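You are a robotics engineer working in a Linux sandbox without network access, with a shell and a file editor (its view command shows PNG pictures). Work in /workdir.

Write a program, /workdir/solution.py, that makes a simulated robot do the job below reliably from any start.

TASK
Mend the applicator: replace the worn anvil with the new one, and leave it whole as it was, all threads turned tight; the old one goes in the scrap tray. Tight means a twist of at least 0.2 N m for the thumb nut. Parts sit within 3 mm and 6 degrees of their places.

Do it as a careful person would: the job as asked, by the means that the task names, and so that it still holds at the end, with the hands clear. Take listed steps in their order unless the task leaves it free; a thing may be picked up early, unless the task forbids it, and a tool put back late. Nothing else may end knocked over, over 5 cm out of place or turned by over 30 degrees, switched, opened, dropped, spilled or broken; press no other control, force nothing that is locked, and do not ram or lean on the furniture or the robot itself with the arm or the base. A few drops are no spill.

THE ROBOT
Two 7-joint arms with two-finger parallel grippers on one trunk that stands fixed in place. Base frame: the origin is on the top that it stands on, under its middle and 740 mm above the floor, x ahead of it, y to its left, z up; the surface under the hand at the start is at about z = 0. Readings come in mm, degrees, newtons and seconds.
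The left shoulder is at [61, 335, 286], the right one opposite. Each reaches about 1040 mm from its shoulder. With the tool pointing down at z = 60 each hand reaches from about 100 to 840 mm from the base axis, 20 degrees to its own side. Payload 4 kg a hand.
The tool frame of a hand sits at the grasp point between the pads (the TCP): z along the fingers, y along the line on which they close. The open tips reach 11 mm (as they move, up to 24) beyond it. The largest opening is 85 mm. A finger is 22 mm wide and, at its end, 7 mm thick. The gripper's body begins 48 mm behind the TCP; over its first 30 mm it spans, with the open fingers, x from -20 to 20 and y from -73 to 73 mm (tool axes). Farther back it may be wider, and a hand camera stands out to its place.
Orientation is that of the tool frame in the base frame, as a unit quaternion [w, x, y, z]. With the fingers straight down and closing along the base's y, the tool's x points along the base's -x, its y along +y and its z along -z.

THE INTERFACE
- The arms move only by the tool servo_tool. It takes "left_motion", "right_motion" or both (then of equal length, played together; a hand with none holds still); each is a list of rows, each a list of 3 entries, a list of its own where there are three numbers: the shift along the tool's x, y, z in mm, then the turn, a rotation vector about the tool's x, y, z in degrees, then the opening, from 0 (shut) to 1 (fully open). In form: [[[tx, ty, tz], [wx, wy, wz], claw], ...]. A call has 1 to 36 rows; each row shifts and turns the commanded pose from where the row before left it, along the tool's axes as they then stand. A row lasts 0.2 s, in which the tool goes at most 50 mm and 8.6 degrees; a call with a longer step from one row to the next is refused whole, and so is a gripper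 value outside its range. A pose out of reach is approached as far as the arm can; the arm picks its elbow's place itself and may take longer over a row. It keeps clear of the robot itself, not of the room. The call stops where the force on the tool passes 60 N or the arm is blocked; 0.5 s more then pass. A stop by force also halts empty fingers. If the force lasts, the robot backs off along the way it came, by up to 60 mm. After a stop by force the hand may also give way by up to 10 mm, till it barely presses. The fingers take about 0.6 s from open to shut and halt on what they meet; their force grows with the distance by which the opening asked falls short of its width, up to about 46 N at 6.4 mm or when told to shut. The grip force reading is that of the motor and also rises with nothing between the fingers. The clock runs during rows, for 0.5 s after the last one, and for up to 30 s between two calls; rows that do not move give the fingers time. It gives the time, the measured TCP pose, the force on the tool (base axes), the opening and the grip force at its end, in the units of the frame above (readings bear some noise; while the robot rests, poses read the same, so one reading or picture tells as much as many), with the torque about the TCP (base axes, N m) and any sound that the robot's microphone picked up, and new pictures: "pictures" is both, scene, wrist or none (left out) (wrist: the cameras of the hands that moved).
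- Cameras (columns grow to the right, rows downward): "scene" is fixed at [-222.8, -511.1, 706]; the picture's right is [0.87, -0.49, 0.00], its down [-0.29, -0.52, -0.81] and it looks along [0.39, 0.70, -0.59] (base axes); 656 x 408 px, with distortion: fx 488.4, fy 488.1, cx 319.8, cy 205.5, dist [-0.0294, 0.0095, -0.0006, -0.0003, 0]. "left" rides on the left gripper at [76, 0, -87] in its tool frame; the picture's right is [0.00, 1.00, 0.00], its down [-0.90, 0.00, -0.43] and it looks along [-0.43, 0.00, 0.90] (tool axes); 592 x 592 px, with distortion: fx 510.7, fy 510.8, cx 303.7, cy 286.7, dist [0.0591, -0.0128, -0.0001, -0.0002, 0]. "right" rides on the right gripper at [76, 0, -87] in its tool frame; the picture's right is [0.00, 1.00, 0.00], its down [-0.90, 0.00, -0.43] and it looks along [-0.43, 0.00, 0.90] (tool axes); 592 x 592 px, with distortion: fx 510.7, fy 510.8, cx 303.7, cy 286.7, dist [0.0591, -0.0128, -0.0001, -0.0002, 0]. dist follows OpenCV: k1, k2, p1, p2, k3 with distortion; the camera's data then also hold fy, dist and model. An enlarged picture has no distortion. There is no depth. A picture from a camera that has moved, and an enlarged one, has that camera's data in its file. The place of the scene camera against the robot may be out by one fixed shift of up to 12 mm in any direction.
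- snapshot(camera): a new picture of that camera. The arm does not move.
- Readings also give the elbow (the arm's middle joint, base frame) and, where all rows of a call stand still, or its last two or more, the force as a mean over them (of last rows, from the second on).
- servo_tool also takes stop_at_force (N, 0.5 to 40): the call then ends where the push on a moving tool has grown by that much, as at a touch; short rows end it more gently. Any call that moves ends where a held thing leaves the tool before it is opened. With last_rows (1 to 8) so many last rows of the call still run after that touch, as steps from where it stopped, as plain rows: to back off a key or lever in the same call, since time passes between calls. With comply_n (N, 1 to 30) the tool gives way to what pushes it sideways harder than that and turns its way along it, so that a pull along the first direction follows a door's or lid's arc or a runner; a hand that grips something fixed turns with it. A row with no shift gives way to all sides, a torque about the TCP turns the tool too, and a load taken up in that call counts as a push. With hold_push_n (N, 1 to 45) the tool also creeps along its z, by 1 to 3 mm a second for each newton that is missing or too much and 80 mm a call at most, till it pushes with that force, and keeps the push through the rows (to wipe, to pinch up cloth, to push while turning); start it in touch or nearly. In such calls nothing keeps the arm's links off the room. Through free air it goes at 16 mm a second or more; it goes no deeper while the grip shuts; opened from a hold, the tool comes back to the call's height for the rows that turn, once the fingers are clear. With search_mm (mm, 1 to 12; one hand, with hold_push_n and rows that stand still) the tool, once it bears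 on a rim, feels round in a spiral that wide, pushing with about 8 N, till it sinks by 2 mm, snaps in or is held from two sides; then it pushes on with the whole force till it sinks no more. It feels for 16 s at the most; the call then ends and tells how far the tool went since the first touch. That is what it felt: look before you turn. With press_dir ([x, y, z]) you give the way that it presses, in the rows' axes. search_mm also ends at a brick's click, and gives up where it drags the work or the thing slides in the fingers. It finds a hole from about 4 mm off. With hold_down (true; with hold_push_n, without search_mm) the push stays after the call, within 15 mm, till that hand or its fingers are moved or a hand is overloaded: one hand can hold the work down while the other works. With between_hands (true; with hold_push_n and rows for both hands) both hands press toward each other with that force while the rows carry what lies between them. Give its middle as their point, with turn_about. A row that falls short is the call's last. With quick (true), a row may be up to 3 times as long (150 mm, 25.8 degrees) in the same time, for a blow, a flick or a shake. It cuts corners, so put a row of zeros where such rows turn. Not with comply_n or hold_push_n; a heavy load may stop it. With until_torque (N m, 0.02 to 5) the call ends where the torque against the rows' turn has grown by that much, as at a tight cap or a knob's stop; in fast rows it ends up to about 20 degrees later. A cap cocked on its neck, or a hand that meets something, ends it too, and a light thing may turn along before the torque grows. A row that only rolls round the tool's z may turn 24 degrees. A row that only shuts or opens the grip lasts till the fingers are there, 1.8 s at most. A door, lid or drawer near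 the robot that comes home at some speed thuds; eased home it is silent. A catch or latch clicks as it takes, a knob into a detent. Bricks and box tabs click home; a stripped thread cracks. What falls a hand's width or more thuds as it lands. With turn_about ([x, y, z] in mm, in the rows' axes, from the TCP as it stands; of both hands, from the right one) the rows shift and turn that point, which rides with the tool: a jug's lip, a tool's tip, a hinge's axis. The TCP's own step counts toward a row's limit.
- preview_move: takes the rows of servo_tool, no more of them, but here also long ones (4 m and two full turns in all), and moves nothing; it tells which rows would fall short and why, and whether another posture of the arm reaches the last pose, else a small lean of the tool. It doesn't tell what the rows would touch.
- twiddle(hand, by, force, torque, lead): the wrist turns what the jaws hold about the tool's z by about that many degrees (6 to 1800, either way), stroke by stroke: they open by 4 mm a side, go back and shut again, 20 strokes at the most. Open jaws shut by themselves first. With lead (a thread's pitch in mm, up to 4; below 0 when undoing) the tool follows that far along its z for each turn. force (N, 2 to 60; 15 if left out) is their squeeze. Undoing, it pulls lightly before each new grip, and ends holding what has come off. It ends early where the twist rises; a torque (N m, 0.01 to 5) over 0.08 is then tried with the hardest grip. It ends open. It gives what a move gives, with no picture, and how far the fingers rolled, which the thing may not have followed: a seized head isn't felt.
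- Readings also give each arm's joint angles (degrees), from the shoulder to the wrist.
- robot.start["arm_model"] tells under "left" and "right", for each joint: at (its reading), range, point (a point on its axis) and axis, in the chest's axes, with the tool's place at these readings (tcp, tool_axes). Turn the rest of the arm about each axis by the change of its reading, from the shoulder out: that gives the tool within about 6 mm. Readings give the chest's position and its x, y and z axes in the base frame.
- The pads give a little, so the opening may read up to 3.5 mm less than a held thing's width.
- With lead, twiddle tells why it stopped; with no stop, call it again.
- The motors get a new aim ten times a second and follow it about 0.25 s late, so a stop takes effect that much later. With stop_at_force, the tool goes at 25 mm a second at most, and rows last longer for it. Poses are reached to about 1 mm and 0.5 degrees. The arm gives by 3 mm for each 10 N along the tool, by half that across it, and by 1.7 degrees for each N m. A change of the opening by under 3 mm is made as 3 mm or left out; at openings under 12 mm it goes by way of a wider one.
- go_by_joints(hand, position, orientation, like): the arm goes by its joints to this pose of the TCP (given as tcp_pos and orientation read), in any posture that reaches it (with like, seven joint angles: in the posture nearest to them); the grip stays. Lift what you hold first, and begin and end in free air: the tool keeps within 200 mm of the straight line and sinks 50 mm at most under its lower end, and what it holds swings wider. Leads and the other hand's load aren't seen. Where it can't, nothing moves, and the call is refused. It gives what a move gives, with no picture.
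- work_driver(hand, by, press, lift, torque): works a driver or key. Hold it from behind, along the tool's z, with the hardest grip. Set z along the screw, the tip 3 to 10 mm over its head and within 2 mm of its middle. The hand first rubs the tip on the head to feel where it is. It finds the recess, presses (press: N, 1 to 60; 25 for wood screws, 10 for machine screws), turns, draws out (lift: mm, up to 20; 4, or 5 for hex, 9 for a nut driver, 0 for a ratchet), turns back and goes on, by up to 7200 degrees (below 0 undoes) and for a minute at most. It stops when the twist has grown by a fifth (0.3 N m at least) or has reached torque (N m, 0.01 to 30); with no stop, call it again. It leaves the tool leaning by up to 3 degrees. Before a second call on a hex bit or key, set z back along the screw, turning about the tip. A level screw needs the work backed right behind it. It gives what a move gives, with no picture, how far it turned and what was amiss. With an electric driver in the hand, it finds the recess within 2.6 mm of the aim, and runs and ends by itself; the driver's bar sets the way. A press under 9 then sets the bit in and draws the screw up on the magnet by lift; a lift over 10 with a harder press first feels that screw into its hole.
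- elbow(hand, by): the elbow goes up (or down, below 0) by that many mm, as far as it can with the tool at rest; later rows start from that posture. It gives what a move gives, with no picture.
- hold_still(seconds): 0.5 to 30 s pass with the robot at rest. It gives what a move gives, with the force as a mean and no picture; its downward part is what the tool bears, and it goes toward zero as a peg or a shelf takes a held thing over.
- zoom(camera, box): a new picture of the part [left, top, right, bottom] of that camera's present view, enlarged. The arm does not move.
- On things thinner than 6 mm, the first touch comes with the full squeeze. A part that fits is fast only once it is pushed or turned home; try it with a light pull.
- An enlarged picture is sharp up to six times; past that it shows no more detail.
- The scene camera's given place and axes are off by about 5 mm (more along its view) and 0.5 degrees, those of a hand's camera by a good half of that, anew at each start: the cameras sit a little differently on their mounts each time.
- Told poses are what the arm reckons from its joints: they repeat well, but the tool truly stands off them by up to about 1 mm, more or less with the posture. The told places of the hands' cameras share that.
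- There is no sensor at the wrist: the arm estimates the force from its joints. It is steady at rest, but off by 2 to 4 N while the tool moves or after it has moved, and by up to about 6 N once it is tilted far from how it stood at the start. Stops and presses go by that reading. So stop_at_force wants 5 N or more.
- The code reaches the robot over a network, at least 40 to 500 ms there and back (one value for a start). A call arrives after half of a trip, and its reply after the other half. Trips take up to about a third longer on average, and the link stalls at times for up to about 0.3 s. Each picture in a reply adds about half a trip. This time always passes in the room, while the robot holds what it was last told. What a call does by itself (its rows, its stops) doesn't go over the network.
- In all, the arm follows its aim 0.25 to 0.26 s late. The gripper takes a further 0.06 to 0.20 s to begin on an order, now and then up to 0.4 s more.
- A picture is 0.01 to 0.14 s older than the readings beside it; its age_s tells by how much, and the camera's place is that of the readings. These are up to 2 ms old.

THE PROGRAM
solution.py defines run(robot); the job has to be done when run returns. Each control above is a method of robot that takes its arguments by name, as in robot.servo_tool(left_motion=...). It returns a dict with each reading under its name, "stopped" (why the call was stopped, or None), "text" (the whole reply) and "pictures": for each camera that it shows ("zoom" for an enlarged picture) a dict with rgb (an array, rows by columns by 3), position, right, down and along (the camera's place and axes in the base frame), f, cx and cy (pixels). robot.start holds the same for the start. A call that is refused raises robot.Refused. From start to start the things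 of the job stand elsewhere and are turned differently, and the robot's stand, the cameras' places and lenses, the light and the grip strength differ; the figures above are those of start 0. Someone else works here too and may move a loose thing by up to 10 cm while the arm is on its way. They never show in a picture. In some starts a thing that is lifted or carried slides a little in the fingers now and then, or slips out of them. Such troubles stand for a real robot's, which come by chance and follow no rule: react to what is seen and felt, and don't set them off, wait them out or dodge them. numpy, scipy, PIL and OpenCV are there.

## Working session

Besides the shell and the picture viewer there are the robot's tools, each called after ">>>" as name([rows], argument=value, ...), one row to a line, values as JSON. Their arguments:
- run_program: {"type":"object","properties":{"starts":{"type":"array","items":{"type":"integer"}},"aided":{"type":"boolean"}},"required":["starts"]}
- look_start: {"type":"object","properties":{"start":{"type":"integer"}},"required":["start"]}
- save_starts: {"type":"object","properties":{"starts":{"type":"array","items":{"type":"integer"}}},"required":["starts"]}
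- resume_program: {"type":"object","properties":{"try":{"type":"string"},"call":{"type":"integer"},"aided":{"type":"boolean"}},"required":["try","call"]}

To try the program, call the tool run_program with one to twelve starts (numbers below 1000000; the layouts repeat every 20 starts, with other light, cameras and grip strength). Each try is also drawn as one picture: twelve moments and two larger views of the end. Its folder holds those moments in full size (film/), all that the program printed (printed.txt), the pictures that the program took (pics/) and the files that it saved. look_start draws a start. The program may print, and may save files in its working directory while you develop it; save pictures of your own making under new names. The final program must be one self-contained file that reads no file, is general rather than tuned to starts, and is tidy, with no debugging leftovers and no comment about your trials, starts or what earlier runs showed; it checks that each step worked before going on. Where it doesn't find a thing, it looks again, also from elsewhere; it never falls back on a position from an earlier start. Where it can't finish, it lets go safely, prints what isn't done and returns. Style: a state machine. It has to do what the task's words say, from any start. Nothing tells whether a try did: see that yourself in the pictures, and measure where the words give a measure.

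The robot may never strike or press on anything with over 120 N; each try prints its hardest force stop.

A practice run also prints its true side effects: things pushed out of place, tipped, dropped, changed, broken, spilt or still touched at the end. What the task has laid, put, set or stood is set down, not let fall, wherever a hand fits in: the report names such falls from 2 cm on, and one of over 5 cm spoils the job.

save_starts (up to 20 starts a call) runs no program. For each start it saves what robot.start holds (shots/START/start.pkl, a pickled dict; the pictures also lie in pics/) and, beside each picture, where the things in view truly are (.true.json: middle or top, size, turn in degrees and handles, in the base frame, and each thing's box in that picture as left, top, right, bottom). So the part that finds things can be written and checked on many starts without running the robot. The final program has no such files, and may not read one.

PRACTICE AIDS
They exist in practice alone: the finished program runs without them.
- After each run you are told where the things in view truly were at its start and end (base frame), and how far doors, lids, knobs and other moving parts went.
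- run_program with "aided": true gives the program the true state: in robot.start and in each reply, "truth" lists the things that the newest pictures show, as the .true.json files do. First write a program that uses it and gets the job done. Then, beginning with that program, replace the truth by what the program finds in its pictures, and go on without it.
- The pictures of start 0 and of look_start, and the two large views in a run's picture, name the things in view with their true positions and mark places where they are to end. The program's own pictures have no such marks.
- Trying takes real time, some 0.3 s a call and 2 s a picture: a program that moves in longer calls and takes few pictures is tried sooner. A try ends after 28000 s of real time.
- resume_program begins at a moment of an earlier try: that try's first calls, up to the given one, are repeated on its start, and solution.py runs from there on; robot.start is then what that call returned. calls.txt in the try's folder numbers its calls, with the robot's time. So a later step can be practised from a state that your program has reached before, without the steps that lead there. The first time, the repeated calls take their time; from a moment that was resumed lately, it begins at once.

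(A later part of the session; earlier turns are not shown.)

```bash
cd /workdir && ls && ls src dev runs && wc -l src/*.py && cat src/00_head.py src/10_geometry.py
```

```text
dev
pics
runs
shots
solution.py
src
start0
dev:
b1.py
b2.py
b3.py
b4.py
b5.py
base.py
bundle.py
c1.py
c2.py
c3.py
dims.json
dims.py
dims_new.json
layouts.py
lib.py
mont.py
tints.pkl
tri.py

runs:
002_start0
003_start0
004_start0
005_start0
006_start0
006_start7
007_start0
008_start0
009_start20
009_start21
009_start22
009_start23
009_start24
009_start25
009_start26
009_start27
009_start28
009_start29
009_start30
009_start31
010_start32
010_start33
010_start34
010_start35
010_start36
010_start37
010_start38
010_start39

src:
00_head.py
10_geometry.py
20_pictures.py
30_shapes.py
40_search.py
    6 src/00_head.py
  180 src/10_geometry.py
  243 src/20_pictures.py
   91 src/30_shapes.py
  129 src/40_search.py
  649 total
import functools
import itertools

import cv2
import numpy as np
from scipy.spatial.transform import Rotation
# ---------------------------------------------------------------- geometry

UP = np.array([0.0, 0.0, 1.0])


def rotation(axis, degrees):
    axis = np.eye(3)["xyz".index(axis)] if isinstance(axis, str) else unit(axis)
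    return Rotation.from_rotvec(np.radians(degrees) * axis).as_matrix()


def unit(v):
    v = np.asarray(v, float)
    return v / np.maximum(np.linalg.norm(v, axis=-1, keepdims=True), 1e-9)


def angle_between(a, b):
    return float(np.degrees(np.arccos(np.clip(unit(a) @ unit(b), -1, 1))))


def wrapped(degrees, period=360.0):
    return (degrees + period / 2) % period - period / 2


class Pose:
    """A place and an orientation; a @ b is the pose b, given in the frame a."""

    def __init__(self, p=(0, 0, 0), R=np.eye(3)):
        self.p, self.R = np.array(p, float), np.array(R, float)

    def __matmul__(self, other):
        return Pose(self.p + self.R @ other.p, self.R @ other.R)

    def inverse(self):
        return Pose(-self.R.T @ self.p, self.R.T)

    def points(self, local):
        return np.asarray(local, float) @ self.R.T + self.p

    def shifted(self, by):
        return Pose(self.p + by, self.R)

    def raised(self, by):
        return self.shifted(by * UP)

    def spun(self, degrees):
        """Turned about the vertical through its own origin."""
        return Pose(self.p, rotation("z", degrees) @ self.R)

    def turn_to(self, other):
        """The rotation vector, in degrees and own axes, that leads to the other orientation."""
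        return Rotation.from_matrix(self.R.T @ other.R).as_rotvec(degrees=True)

    def gap_to(self, other):
        return np.linalg.norm(other.p - self.p), np.linalg.norm(self.turn_to(other))

    def between(self, other, share):
        turn = Rotation.from_rotvec(share * self.turn_to(other), degrees=True).as_matrix()
        return Pose(self.p + share * (other.p - self.p), self.R @ turn)


class Solid:
    """A convex body between two anticlockwise outlines, less its holes.

    `top` is the colour of its level faces and `side` that of the others. The edges of a body
    that is not `exact` are not measured: it only hides things and takes up room.
    """

    def __init__(self, low, high, top, side=None, holes=(), exact=True):
        self.low, self.high = np.array(low, float), np.array(high, float)
        self.top, self.side, self.holes, self.exact = top, side or top, holes, exact
        self.round = len(self.low) > 12
        sides = unit(np.cross(np.roll(self.low, -1, 0) - self.low, self.high - self.low))
        cap = unit(np.cross(self.high[1] - self.high[0], self.high[2] - self.high[1]))
        base = unit(np.cross(self.low[2] - self.low[1], self.low[1] - self.low[0]))
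        self.normals = np.vstack([sides, cap, base])
        self.offsets = np.sum(self.normals * np.vstack([self.low, self.high[0], self.low[0]]), 1)
        self.corners = np.vstack([self.low, self.high])
        self.middle = self.corners.mean(0)
        self.radius = np.linalg.norm(self.corners - self.middle, axis=1).max()

    def moved(self, pose):
        return Solid(pose.points(self.low), pose.points(self.high), self.top, self.side,
                     [hole.moved(pose) for hole in self.holes], self.exact)

    def span(self, origin, rays):
        """Where unit rays enter and leave the full body, and through which faces."""
        slope = rays @ self.normals.T
        slope[np.abs(slope) < 1e-9] = 1e-9
        reach = (self.offsets - self.normals @ origin) / slope
        enter, leave = np.where(slope < 0, reach, -np.inf), np.where(slope > 0, reach, np.inf)
        return enter.max(1), leave.min(1), enter.argmax(1), leave.argmin(1)

    def hit(self, origin, rays):
        """The distance along each ray to the surface (inf for a miss) and the normal there."""
        near, far, face, _ = self.span(origin, rays)
        normal = self.normals[face]
        for hole in self.holes:
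            enter, leave, _, wall = hole.span(origin, rays)
            inside = (enter <= near + 1e-3) & (near < leave)
            near = np.where(inside, leave, near)
            normal[inside] = -hole.normals[wall[inside]]
        return np.where((near < far - 1e-3) & (near > 0), near, np.inf), normal

    def edges(self, spacing):
        """Rows of point, tangent and the normals of the two faces, along every edge."""
        rows, count = [], len(self.low)
        for k in range(count):
            after = (k + 1) % count
            creases = [(self.low[k], self.low[after], 0), (self.high[k], self.high[after], 0),
                       (self.low[k], self.high[k], self.round)]
            for a, b, smooth in creases:
                n = max(1, round(np.linalg.norm(b - a) / spacing))
                points = a + np.outer((np.arange(n) + 0.5) / n, b - a)
                rest = np.r_[unit(b - a), smooth * self.normals[k - 1], smooth * self.normals[k]]
                rows.append(np.hstack([points, np.tile(rest, (n, 1))]))
        return np.vstack(rows + [hole.edges(spacing) for hole in self.holes])

    def outline(self, spacing):
        """Points along the outer edges, corners included."""
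        step = 2 if self.round else 1
        bare = Solid(self.low[::step], self.high[::step], self.top)
        return np.vstack([bare.corners, bare.edges(spacing)[:, :3]])


def rectangle(x, y, z):
    return [(x[0], y[0], z), (x[1], y[0], z), (x[1], y[1], z), (x[0], y[1], z)]


def about(half, middle=0.0):
    return middle - half, middle + half


def box(x, y, z, top="any", **more):
    return Solid(rectangle(x, y, z[0]), rectangle(x, y, z[1]), top, **more)


def disc(radius, z, top="any", at=(0, 0), **more):
    angles = np.linspace(0, 2 * np.pi, 28, endpoint=False)
    ring = np.c_[np.cos(angles), np.sin(angles)] * radius * 1.003 + at
    return Solid(*(np.c_[ring, np.full(len(ring), level)] for level in z), top, **more)


class Shape:
    """The solids of one rigid thing, in its own frame."""

    def __init__(self, *solids, spacing=1.5):
        self.solids = solids
        self.colours = {COLOUR[name] for s in solids for name in (s.top, s.side)}
        self.edges = np.vstack([s.edges(spacing) for s in solids if s.exact] + [np.zeros((0, 12))])
        self.corners = np.vstack([s.corners for s in solids])
        self.middle = (self.corners.min(0) + self.corners.max(0)) / 2
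        self.radius = np.linalg.norm(self.corners - self.middle, axis=1).max()


class Body:
    """A shape at a pose in the base frame."""

    def __init__(self, shape, pose):
        self.shape, self.pose = shape, pose

    @property
    def middle(self):
        return self.pose.points(self.shape.middle)


def trace(bodies, origin, rays):
    """For unit rays from one point: the distance, body, colour and normal of what each meets."""
    distance, which = np.full(len(rays), np.inf), np.full(len(rays), -1)
    colour, normal = np.full(len(rays), -1), np.zeros((len(rays), 3))
    for index, body in enumerate(bodies):
        start, local = body.pose.inverse().points(origin), rays @ body.pose.R
        for solid in body.shape.solids:
            toward = solid.middle - start
            near = np.flatnonzero(toward @ toward - (local @ toward) ** 2 < solid.radius ** 2)
            reach, facing = solid.hit(start, local[near])
            closer = reach < distance[near]
            near, facing = near[closer], facing[closer] @ body.pose.R.T
            distance[near], which[near], normal[near] = reach[closer], index, facing
            colour[near] = np.where(facing[:, 2] > 0.75, COLOUR[solid.top], COLOUR[solid.side])
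    return distance, which, colour, normal
```

```bash
cd /workdir && cat src/20_pictures.py
```

```text
# ---------------------------------------------------------------- pictures

# Ranges of log(red / green), log(blue / green) and log brightness against the bench top.
TINTS = {
    "any": [(-9, 9), (-9, 9), (-9, 9)],
    "bench": [(-0.27, -0.15), (0.12, 0.27), (-0.9, 0.6)],
    "steel": [(-0.03, 0.09), (-0.11, 0.03), (-0.7, 0.8)],
    "green": [(-1.3, -0.5), (-0.8, -0.22), (-1.6, 0.1)],
    "brass": [(0.15, 0.36), (-1.2, -0.62), (-1.3, 0.5)],
    "dark": [(-0.2, 0.18), (-0.2, 0.17), (-3, -0.75)],
    "red": [(0.9, 2.5), (-0.35, 0.3), (-2, 0.2)],
    "brown": [(0.25, 0.7), (-0.6, -0.22), (-2.2, -0.2)],
    "white": [(0.0, 0.1), (-0.11, 0.02), (0.35, 2)],
}
COLOUR = {name: index for index, name in enumerate(TINTS)}
TINT_RANGES = np.array(list(TINTS.values()), np.float32)
TINT_SLACK = np.array([0.05, 0.06, 0.15], np.float32)
BENCH_RGB = np.array([0.81, 1.01, 1.23], np.float32)


def tint_of(rgb):
    level = np.log(rgb + 0.06)
    return np.stack([level[..., 0] - level[..., 1], level[..., 2] - level[..., 1],
                     level.mean(-1)], -1)


def likeness(tint, colour):
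    """From 0 to 1: how well the tints suit a colour, or each its own colour."""
    ranges = TINT_RANGES[colour]
    outside = np.maximum(0, np.maximum(ranges[..., 0] - tint, tint - ranges[..., 1]))
    return np.exp(-0.5 * np.sum((outside / TINT_SLACK) ** 2, -1))


class Camera:
    """What is learnt of the hand camera: its error of place and the gain of its colours."""

    def __init__(self):
        self.error, self.gain = Pose(), np.full(3, 1 / 90, np.float32)

    def balance(self, views):
        """Sets the gain so that the blue bench top has its known colour."""
        rgb = np.vstack([view.raw[::4, ::4].reshape(-1, 3) for view in views])
        blue = (rgb[:, 2] > 1.2 * rgb[:, 0]) & (rgb[:, 2] > 1.05 * rgb[:, 1]) & (rgb[:, 1] > 40)
        if blue.mean() > 0.02:
            self.gain = BENCH_RGB / np.median(rgb[blue], 0)


class View:
    """One picture, free of distortion, with the bodies that were in the hand at the time."""

    def __init__(self, picture, camera, near_bodies=()):
        self.camera, self.near_bodies = camera, list(near_bodies)
        self.f, self.centre = picture["f"], np.array([picture["cx"], picture["cy"]])
        self.told = Pose(picture["position"], Rotation.from_matrix(
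            np.c_[picture["right"], picture["down"], picture["along"]]).as_matrix())
        self.raw = cv2.GaussianBlur(picture["rgb"].astype(np.float32), (0, 0), 0.8)
        self.size = np.array(self.raw.shape[1::-1])

    @property
    def pose(self):
        return self.told @ self.camera.error

    def project(self, points):
        local = self.pose.inverse().points(points)
        depth = np.maximum(local[..., 2:], 1.0)
        return self.f * local[..., :2] / depth + self.centre, depth[..., 0]

    def rays(self, pixels):
        flat = (np.asarray(pixels, float) - self.centre) / self.f
        return unit(np.concatenate([flat, np.ones_like(flat[..., :1])], -1)) @ self.pose.R.T

    def on_level(self, pixels, height):
        rays, eye = self.rays(pixels), self.pose.p
        return eye + rays * (height - eye[2]) / np.minimum(rays[..., 2:], -0.05)

    def shows(self, pixels, border=4):
        return np.all((pixels > border) & (pixels < self.size - 1 - border), -1)

    def colours(self, pixels):
        """The balanced colours at a two-dimensional array of pixels."""
        return cv2.remap(self.raw, pixels.astype(np.float32), None, cv2.INTER_LINEAR,
                         borderMode=cv2.BORDER_REPLICATE) * self.camera.gain


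class Edges:
    """The visible edge points of a body in one view, and the picture's edges near each."""

    CANDIDATES = 4

    def __init__(self, view, body, others, reach_mm):
        self.view = view
        rows, eye = body.shape.edges, view.pose.p
        points = body.pose.points(rows[:, :3])
        along, before, after = (rows[:, k:k + 3] @ body.pose.R.T for k in (3, 6, 9))
        pixels, depth = view.project(points)
        outline = np.sum(before * (points - eye), 1) * np.sum(after * (points - eye), 1) <= 0
        along = view.project(points + along)[0] - pixels
        keep = outline & view.shows(pixels) & (np.linalg.norm(along, axis=1) > 0.25 * view.f / depth)
        points, pixels, depth, along = points[keep], pixels[keep], depth[keep], unit(along[keep])
        across = along[:, ::-1] * [1, -1]
        scene = [body] + [b for b in [*others, *view.near_bodies] if b is not body]
        keep, sides = self._visible(scene, points, pixels, across)
        self.points, self.pixels, self.across = points[keep], pixels[keep], across[keep]
        self.count, self.scale = len(self.points), view.f / depth[keep]
        moved = view.project(self.points[:, None] + 0.1 * np.eye(3))[0] - self.pixels[:, None]
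        self.gradient = np.sum(moved * self.across[:, None], 2) / 0.1
        self.offsets = self.strengths = np.zeros((0, self.CANDIDATES))
        if self.count:
            reach = int(np.clip(reach_mm * np.median(self.scale), 4, 70))
            self._measure(along[keep], sides[:, keep], reach)

    def _visible(self, scene, points, pixels, across):
        """Which points part two unlike surfaces in plain sight, and the colours of those."""
        view, eye = self.view, self.view.pose.p
        rays = view.rays(np.vstack([pixels - 2 * across, pixels + 2 * across]))
        distance, which, colour, normal = (a.reshape(2, len(points), *a.shape[1:])
                                           for a in trace(scene, eye, rays))
        behind = np.minimum(distance, 1e4) - np.linalg.norm(points - eye, axis=1)
        slack = 1 + 6 * np.linalg.norm(points - eye, axis=1) / view.f
        own = (which == 0) & (np.abs(behind) < slack)
        unlike = ((colour[0] != colour[1]) | (np.sum(normal[0] * normal[1], 1) < 0.85)
                  | (behind.max(0) > 2 * slack))
        return own.any(0) & (behind.min(0) > -slack) & unlike, np.maximum(colour, 0)

    def _measure(self, along, sides, reach):
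        """Finds the strongest steps of the right colours across each point."""
        steps = np.arange(-reach - 3, reach + 4)
        line = self.pixels[:, None] + steps[:, None] * self.across[:, None]
        spread = 0.4 * self.scale[:, None] * along
        profile = np.mean([self.view.colours(line + k * spread[:, None]) for k in (-1, 0, 1)], 0)
        slope = np.linalg.norm(profile[:, 2:] - profile[:, :-2], axis=2)
        lower, middle, upper = slope[:, 1:-3], slope[:, 2:-2], slope[:, 3:-1]
        contrast = middle / (profile[:, 3:-3].mean(2) + 0.3)
        tint = tint_of(profile)
        suits = ((0.1 + 0.9 * likeness(tint[:, :-6], sides[0][:, None]))
                 * (0.1 + 0.9 * likeness(tint[:, 6:], sides[1][:, None])))
        peak = (middle >= lower) & (middle > upper) & self.view.shows(line[:, 3:-3])
        strength = peak * suits * contrast ** 2 / (contrast ** 2 + 0.09 ** 2)
        offset = steps[3:-3] + 0.5 * (upper - lower) / np.maximum(2 * middle - lower - upper, 1e-6)
        best = np.argsort(-strength, 1)[:, :self.CANDIDATES]
        self.strengths = np.take_along_axis(strength, best, 1)
        self.offsets = np.where(self.strengths > 0, np.take_along_axis(offset, best, 1), 0)

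    def by_motion(self, frame):
        """Pixels of shift for each mm along, and each degree about, the axes of a frame."""
        turn = np.radians(np.cross(self.points - frame.p, self.gradient))
        return np.hstack([self.gradient @ frame.R, turn @ frame.R])


def motion(values):
    return Pose(values[:3], Rotation.from_rotvec(values[3:], degrees=True).as_matrix())


def align(edges, slopes, so_far, search):
    """The change of parameters that lays the edges on the pictures', and the share that then fit.

    Parameters count in units of their expected spread; `so_far` is how far they have gone.
    """
    offsets, strengths = (np.vstack([getattr(e, name) for e in edges])
                          for name in ("offsets", "strengths"))
    grain = np.maximum(0.9, 0.22 * np.concatenate([e.scale for e in edges]))[:, None]

    def merit(guesses, blur, every=1):
        miss = (offsets[::every] - (guesses @ slopes[::every].T)[..., None]) / (blur * grain[::every])
        match = np.max(strengths[::every] * np.exp(-0.5 * miss ** 2), -1)
        return every * np.log(match + 0.1).sum(-1) - 4 * np.sum((guesses + so_far) ** 2, -1)

    def descend(guess, blurs):
        for blur in blurs:
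            miss = (offsets - (slopes @ guess)[:, None]) / (blur * grain)
            match = strengths * np.exp(-0.5 * miss ** 2)
            mass = match.sum(1) + 1e-9
            weighted = slopes.T * mass / (mass + 0.1) / (2 * blur * grain[:, 0]) ** 2
            guess = np.linalg.solve(weighted @ slopes + np.eye(len(guess)),
                                    weighted @ (np.sum(match * offsets, 1) / mass) - so_far)
        return guess

    fine = [2, 2, 1.5, 1.5, 1, 1, 1, 1]
    found = [descend(0 * so_far, fine)]
    if search:
        guesses = np.random.default_rng(0).normal(size=(1200, len(so_far))) - so_far
        ranks = np.argsort(-merit(guesses, 5, 1 + len(slopes) // 300))
        found += [descend(guess, [6, 5, 4, 4, 3, 3] + fine) for guess in guesses[ranks[:8]]]
    best = found[np.argmax(merit(np.array(found), 1))]
    miss = (offsets - (slopes @ best)[:, None]) / (1.5 * grain)
    return best, float(np.mean(np.max(strengths * np.exp(-0.5 * miss ** 2), 1)))


def fit(views, body, others, spread, axes=Pose()):
    """Moves the body till its edges suit the views; gives the share of them that do, 0 to 1.

    `spread` is how far it may be off, in mm along and degrees about the given axes.
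    """
    spread, so_far, support = np.array(spread, float), np.zeros(6), 0.0
    widest = 1 + 2.5 * spread[:3].max() + 1.5 * np.radians(spread[3:].max()) * body.shape.radius
    for reach in (widest, min(widest, 3), 1.5):
        frame = Pose(body.middle, axes.R)
        edges = [Edges(view, body, others, reach) for view in views]
        if sum(e.count for e in edges) < 20:
            return 0.0
        slopes = np.vstack([e.by_motion(frame) for e in edges]) * spread
        found, support = align(edges, slopes, so_far, search=reach == widest)
        body.pose = frame @ motion(found * spread) @ frame.inverse() @ body.pose
        so_far += found
    return support


def agreement(views, body, others):
    """From 0 to 1: how well the worst suited of the body's colours shows where it should."""
    scores = {}
    for view in views:
        corners = view.project(body.pose.points(body.shape.corners))[0].clip(0, view.size - 1)
        grid = np.stack(np.meshgrid(*np.linspace(corners.min(0), corners.max(0), 70).T), -1)
        scene = [body] + [b for b in [*others, *view.near_bodies] if b is not body]
        _, which, colour, _ = trace(scene, view.pose.p, view.rays(grid.reshape(-1, 2)))
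        tint = tint_of(view.colours(grid)).reshape(-1, 3)
        for c in body.shape.colours - {COLOUR["any"]}:
            scores.setdefault(c, []).extend(likeness(tint[(which == 0) & (colour == c)], c))
    return min((float(np.mean(values)) for values in scores.values() if len(values) > 40), default=0.0)


def calibrate(views, body, fingers_view):
    """Finds the camera's error of place, from the fingers and a body seen from several sides."""
    camera, fingers = fingers_view.camera, fingers_view.near_bodies[0]
    seen = Body(fingers.shape, fingers.pose)
    camera.error, fingers_view.near_bodies = Pose(), []
    fit([fingers_view], seen, [], (3, 3, 4.5, 0.01, 0.01, 0.01), fingers_view.pose)
    camera.error = Pose((fingers.middle - seen.middle) @ fingers_view.told.R)
    body.pose = body.pose.raised(-body.pose.p[2])
    spread = np.r_[3, 3, 4.5, 0.4, 0.4, 0.4, 6, 6, 1, 0.02, 0.02, 2]
    so_far, support = np.r_[camera.error.p, np.zeros(9)] / spread, 0.0
    fit(views, body, [], (5, 5, 0.01, 0.01, 0.01, 2))
    for reach in (4, 2.5, 1.5):
        frame = Pose(body.middle)
        edges = [Edges(view, body, [], reach) for view in views]
        slopes = [np.hstack([-e.by_motion(e.view.pose), e.by_motion(frame)]) for e in edges]
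        edges.append(Edges(fingers_view, fingers, [], reach))
        slopes.append(np.pad(-edges[-1].by_motion(fingers_view.pose), ((0, 0), (0, 6))))
        found, support = align(edges, np.vstack(slopes) * spread, so_far, search=reach > 3)
        camera.error = camera.error @ motion((found * spread)[:6])
        body.pose = frame @ motion((found * spread)[6:]) @ frame.inverse() @ body.pose
        so_far += found
    return support
```

```bash
cd /workdir && cat src/30_shapes.py src/40_search.py
```

```text
# ---------------------------------------------------------------- shapes, in mm

def plate_shape(thickness, window, top, side):
    z = (0, thickness)
    eyes = [disc(13.4, z, top, (0, y), side=side, holes=[disc(4.5, z, at=(0, y))]) for y in (-54, 54)]
    return Shape(box(about(16), about(47), z, top, side=side,
                     holes=[box(about(window), about(window), z)]), *eyes)


def anvil_shape(top, side, band):
    post = about(6.75)
    roof = Solid(rectangle(post, post, 35.6), rectangle(about(5.85), about(2), 43), top, side)
    return Shape(box(about(8), about(12), (0, 11.3), top, side=side),
                 box(post, post, (11.3, 31.3), side),
                 box(about(6.95), about(6.95), (31.3, 35.6), band), roof, spacing=1)


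def tip_reach(opening):
    """How far the finger tips stand beyond the tool's origin."""
    return 24.3 - 13.3 * (max(opening - 10, 0) / 75) ** 2.3


@functools.cache
def fingers_shape(opening):
    """The fingers as the hand camera sees them."""
    tip, solids = tip_reach(opening) - 4.45, []
    for side in (-1, 1):
        def out(inner, outer):
            return sorted((side * (opening / 2 + inner), side * (opening / 2 + outer)))
        pad = (tip - 33.7, tip)
        solids += [box(about(11), out(0, 1.5), pad, "dark"), box(about(11), out(1.5, 6.5), pad),
                   box(about(8), out(6.5, 16), (tip - 38, tip - 1), "dark", exact=False),
                   Solid(rectangle(about(18), out(-4, 55), tip - 80),
                         rectangle(about(13), out(3, 23), tip - 35), "dark", exact=False)]
    return Shape(*solids, spacing=1)


@functools.cache
def hand_points(opening):
    """Points all over the fingers, gripper, camera and wrist, for finding room."""
    tip, half = tip_reach(opening), opening / 2
    solids = [Solid(rectangle(about(20), about(max(60, half + 31)), -52),
                    rectangle(about(14), about(half + 23), tip - 38), "any"),
              box(about(20), about(max(60, half + 31)), (-80, -52)), disc(46, (-170, -80)),
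              box((40, 100), about(48), (-120, -72)), disc(48, (-340, -170))]
    for side in (-1, 1):
        solids += [box(about(11), sorted((side * half, side * (half + 7))), (tip - 38, tip)),
                   box(about(9), sorted((side * half, side * (half + 16))), (tip - 38, tip - 6))]
    return np.vstack([solid.outline(10 if solid.radius < 60 else 25) for solid in solids])


FRAME = Shape(
    box(about(54.7), about(79.6), (8, 24.1), "green"),
    box((-38.1, -5.9), about(70.1), (24.1, 40), "steel", side="any",
        holes=[box(about(9.4, -22), about(13.4), (28, 40))]),
    box((6.6, 49.2), about(24.3), (24.1, 98.2), "green", holes=[box(about(12.7, 27.9), about(15.7), (40, 98.2))]),
    *(disc(3.8, (40, 71.2), "steel", (-22, y), side="any") for y in (-54, 54)),
    *(disc(3.85, (24.1, 24.8), "steel", (x, y), side="any") for x in (-46.1, 46.1) for y in (-70.2, 70.2)),
    box((15, 40.3), (-48.6, -24.3), (48, 72.5), "dark", exact=False),
    box(about(8, 28), (-68, -48.6), (52, 68), exact=False))
NEST = Shape(
    box(about(82), about(114), (0, 8), "steel", side="any", exact=False),
    *(box(sorted((i * a, i * 64)), sorted((j * b, j * 89)), (8, 20), exact=False)
      for i in (-1, 1) for j in (-1, 1) for a, b in ((56, 48), (24, 81))))
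KEEPER = plate_shape(10, 8.5, "dark", "dark")
GUIDE = plate_shape(8, 9.6, "brass", "any")
NEW_ANVIL = anvil_shape("steel", "any", "green")
WORN_ANVIL = anvil_shape("brown", "brown", "red")
NUT = Shape(disc(12.8, (9.5, 21), "dark", holes=[disc(4.25, (9.5, 21))]), disc(7.4, (0, 9.5)), spacing=1)
RAM = Shape(
    box(about(10), about(13), (3.5, 54), "steel", side="any"),
    Solid(rectangle(about(8), about(11), 0), rectangle(about(10), about(13), 3.5), "any", exact=False),
    box((-58, 16), about(15), (54, 63), "steel", side="any"),
    box((-54, -46), about(8.4), (29.6, 54), "dark", exact=False),
    disc(18, (64.4, 72.8), "brass", (-12, 0)),
    disc(8.9, (72.8, 92), "steel", (-12, 0), side="any"))
TRAY = Shape(box(about(58), about(73), (0, 40), "red", holes=[box(about(47), about(62), (6, 40))]), spacing=3)
LEAFLET = Shape(Solid(rectangle((0, 193), about(210), 0), rectangle((140, 150), about(210), 265),
                      "any", exact=False))
TRUNK = Body(Shape(
    disc(47, (0, 70), exact=False), box((-100, 72), about(30), (65, 112), exact=False),
    Solid(rectangle(about(22), about(22), 115), rectangle(about(22, -200), about(22), 700), "any", exact=False),
    *(disc(52, (0, 400), at=(60, y), exact=False) for y in (-330, 330))), Pose())

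# Where each part sits in the frame, whose x runs from the anvil to the tower.
SEATS = {"anvil": Pose((-22, 0, 28)), "keeper": Pose((-22, 0, 40)), "guide": Pose((-22, 0, 50)),
         "far nut": Pose((-22, 54, 58)), "near nut": Pose((-22, -54, 58)), "ram": Pose((28, 0, 46))}
APPLICATOR = Shape(*FRAME.solids, *(
    solid.moved(SEATS[seat]) for seat, shape in
    (("keeper", KEEPER), ("guide", GUIDE), ("far nut", NUT), ("near nut", NUT), ("ram", RAM))
    for solid in shape.solids), spacing=2)
# ---------------------------------------------------------------- searching the bench

CELL = 3.0
GRID_CORNER, GRID_SIZE = np.array([-240.0, -540.0]), np.array([310, 390])


def cells_of(points):
    """The row and column of the map of the bench under each point."""
    index = np.clip(np.round((points[..., :2] - GRID_CORNER) / CELL), 0, GRID_SIZE - 1).astype(int)
    return index[..., 0], index[..., 1]


class Ground:
    """Where the bench top has been seen bare, and its outline."""

    def __init__(self, views):
        rows, columns = np.indices(GRID_SIZE)
        points = np.stack([rows * CELL + GRID_CORNER[0], columns * CELL + GRID_CORNER[1], 0 * rows], -1)
        bare = np.zeros(GRID_SIZE, np.uint8)
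        for view in views:
            pixels = view.project(points)[0]
            bare |= view.shows(pixels) & (likeness(tint_of(view.colours(pixels)), COLOUR["bench"]) > 0.3)
        bare = cv2.morphologyEx(bare, cv2.MORPH_OPEN, np.ones((5, 5)))
        self.bare = cv2.morphologyEx(bare, cv2.MORPH_CLOSE, np.ones((5, 5))) > 0
        self.bench = np.zeros(GRID_SIZE, np.uint8)
        if bare.any():
            cv2.fillConvexPoly(self.bench, cv2.convexHull(cv2.findNonZero(bare)), 1)
        self.bench = cv2.erode(self.bench, np.ones((7, 7)))


class Evidence:
    """A coarse copy of a view: how far each cell speaks for a colour and against what is known."""

    def __init__(self, view, shape, known, ground):
        self.view, self.shape = view, shape
        depth = view.project(view.on_level(view.size / 2, shape.middle[2]))[1]
        self.step = max(1.5, shape.radius / 20 * view.f / depth)
        count = (view.size / self.step).astype(int)
        self.grid = np.stack(np.meshgrid(*map(np.arange, count)), -1) * self.step
        tint = tint_of(view.colours(self.grid))
        rays = view.rays(self.grid.reshape(-1, 2))
        distance, which, colour, _ = (a.reshape(*count[::-1], -1)[..., 0]
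                                      for a in trace([*known, *view.near_bodies], view.pose.p, rays))
        height = view.pose.p[2] + np.where(which < 0, 1e4, distance) * rays[:, 2].reshape(which.shape)
        on_bench = ground.bench[cells_of(view.on_level(self.grid, 0))] > 0
        self.open = np.where(which < 0, on_bench, height < 45)
        expected = likeness(tint, np.where(which < 0, COLOUR["bench"], colour))
        expected = cv2.dilate(expected * (which >= 0), np.ones((3, 3))).clip(expected)
        self.odds = {}
        for c in shape.colours:
            suits = 0.7 if c == COLOUR["any"] else likeness(tint, c)
            self.odds[c] = (self.open * np.log((suits + 0.1) / (expected + 0.1))).astype(np.float32)

    def blobs(self, count=4):
        """The cells round which most of the shape's colours lie unexplained."""
        mass = np.max([odds for c, odds in self.odds.items() if c != COLOUR["any"]], 0).clip(0)
        mass = cv2.GaussianBlur(mass, (0, 0), 7)
        peaks = np.argwhere((mass >= cv2.dilate(mass, np.ones((15, 15)))) & (mass > 0.08))
        return sorted(peaks[:, ::-1], key=lambda cell: -mass[cell[1], cell[0]])[:count]

    def match(self, cell, rest, spins):
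        """The mean odds and the pose of the best way to lay the shape, so resting, near a cell."""
        view, half, margin = self.view, 24, 40
        middle = rest.points(self.shape.middle)
        place = view.on_level(cell * self.step, middle[2])
        window = np.stack(np.meshgrid(*[np.arange(-half, half + 1)] * 2), -1)
        rays = view.rays((cell + window.reshape(-1, 2)) * self.step)
        crops = {c: np.pad(odds, margin)[cell[1]:cell[1] + 2 * margin + 1, cell[0]:cell[0] + 2 * margin + 1]
                 for c, odds in self.odds.items()}
        best = (-np.inf, None)
        for spin in spins:
            pose = Pose(place, rotation("z", spin)) @ rest.shifted(-middle)
            colour = trace([Body(self.shape, pose)], view.pose.p, rays)[2].reshape(window.shape[:2])
            score = sum(cv2.matchTemplate(crop, np.float32(colour == c), cv2.TM_CCORR)
                        for c, crop in crops.items())
            _, top, _, shift = cv2.minMaxLoc(score)
            if top > best[0]:
                found = view.on_level((cell + shift - (margin - half)) * self.step, middle[2])
                best = (top, pose.shifted(found - place), np.sum(colour >= 0))
        return best[0] / max(best[2], 1), best[1]


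def candidates(views, shape, rests, period, known, ground):
    """Likely poses of a shape that rests on the bench, as (odds, pose, view), the best first."""
    found = []
    for view in views:
        evidence = Evidence(view, shape, known, ground)
        for cell, rest in itertools.product(evidence.blobs(), rests):
            upright = rest.R[2, 2] ** 2 > 0.99
            spins = np.arange(0, period if upright else 360, 10)
            found.append((*evidence.match(cell, rest, spins), view))
    return sorted(found, key=lambda entry: -entry[0])


def find_leaflet(views):
    """The leaning leaflet, from the white margin of its board against the bench; or None."""
    across, up = np.linspace(-200, 200, 21), np.linspace(0.04, 0.8, 12)
    slope = np.array([140, 0, 265])
    sides = [[slope * t + (0, side * y, 0) for t in up for side in (-1, 1)] for y in (205, 222)]
    inside = np.vstack([[slope * 0.02 + (0, y, 0) for y in across], sides[0]])
    outside = np.vstack([[(-10, y, 0) for y in across], sides[1]])
    points, sign = np.vstack([inside, outside]), np.repeat([1, -1], [len(inside), len(outside)])
    maps = []
    for view in views:
        grid = np.stack(np.meshgrid(*(np.arange(0, n, 2) for n in view.size)), -1)
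        tint = tint_of(view.colours(grid))
        hidden = trace([TRUNK, *view.near_bodies], view.pose.p, view.rays(grid.reshape(-1, 2)))[1] >= 0
        white = likeness(tint, COLOUR["white"]) - likeness(tint, COLOUR["bench"])
        maps.append(np.where(hidden.reshape(white.shape), 0, white).astype(np.float32))

    def merit(guesses, blur):
        turned = Rotation.from_euler("z", guesses[:, 2:], degrees=True).as_matrix()
        placed = points @ turned.transpose(0, 2, 1) + (guesses * [1, 1, 0])[:, None]
        total = np.zeros(len(guesses))
        for view, white in zip(views, maps):
            pixels = view.project(placed)[0]
            value = cv2.remap(cv2.GaussianBlur(white, (0, 0), blur), np.float32(pixels / 2), None,
                              cv2.INTER_LINEAR)
            total += np.sum(value * sign * view.shows(pixels), 1)
        return total

    random = np.random.default_rng(0)
    guesses = random.uniform([150, -300, -60], [620, 600, 60], (30000, 3))
    for blur in (5, 3, 2, 1.5, 1):
        best = guesses[np.argsort(-merit(guesses, blur))[:150]]
        guesses = np.repeat(best, 30, 0) + random.normal(size=(4500, 3)) * [2, 6, 0.8] * blur
    if merit(best[:1], 1)[0] < 15:
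        return None
    return Body(LEAFLET, Pose(best[0] * [1, 1, 0], rotation("z", best[0, 2])))
```

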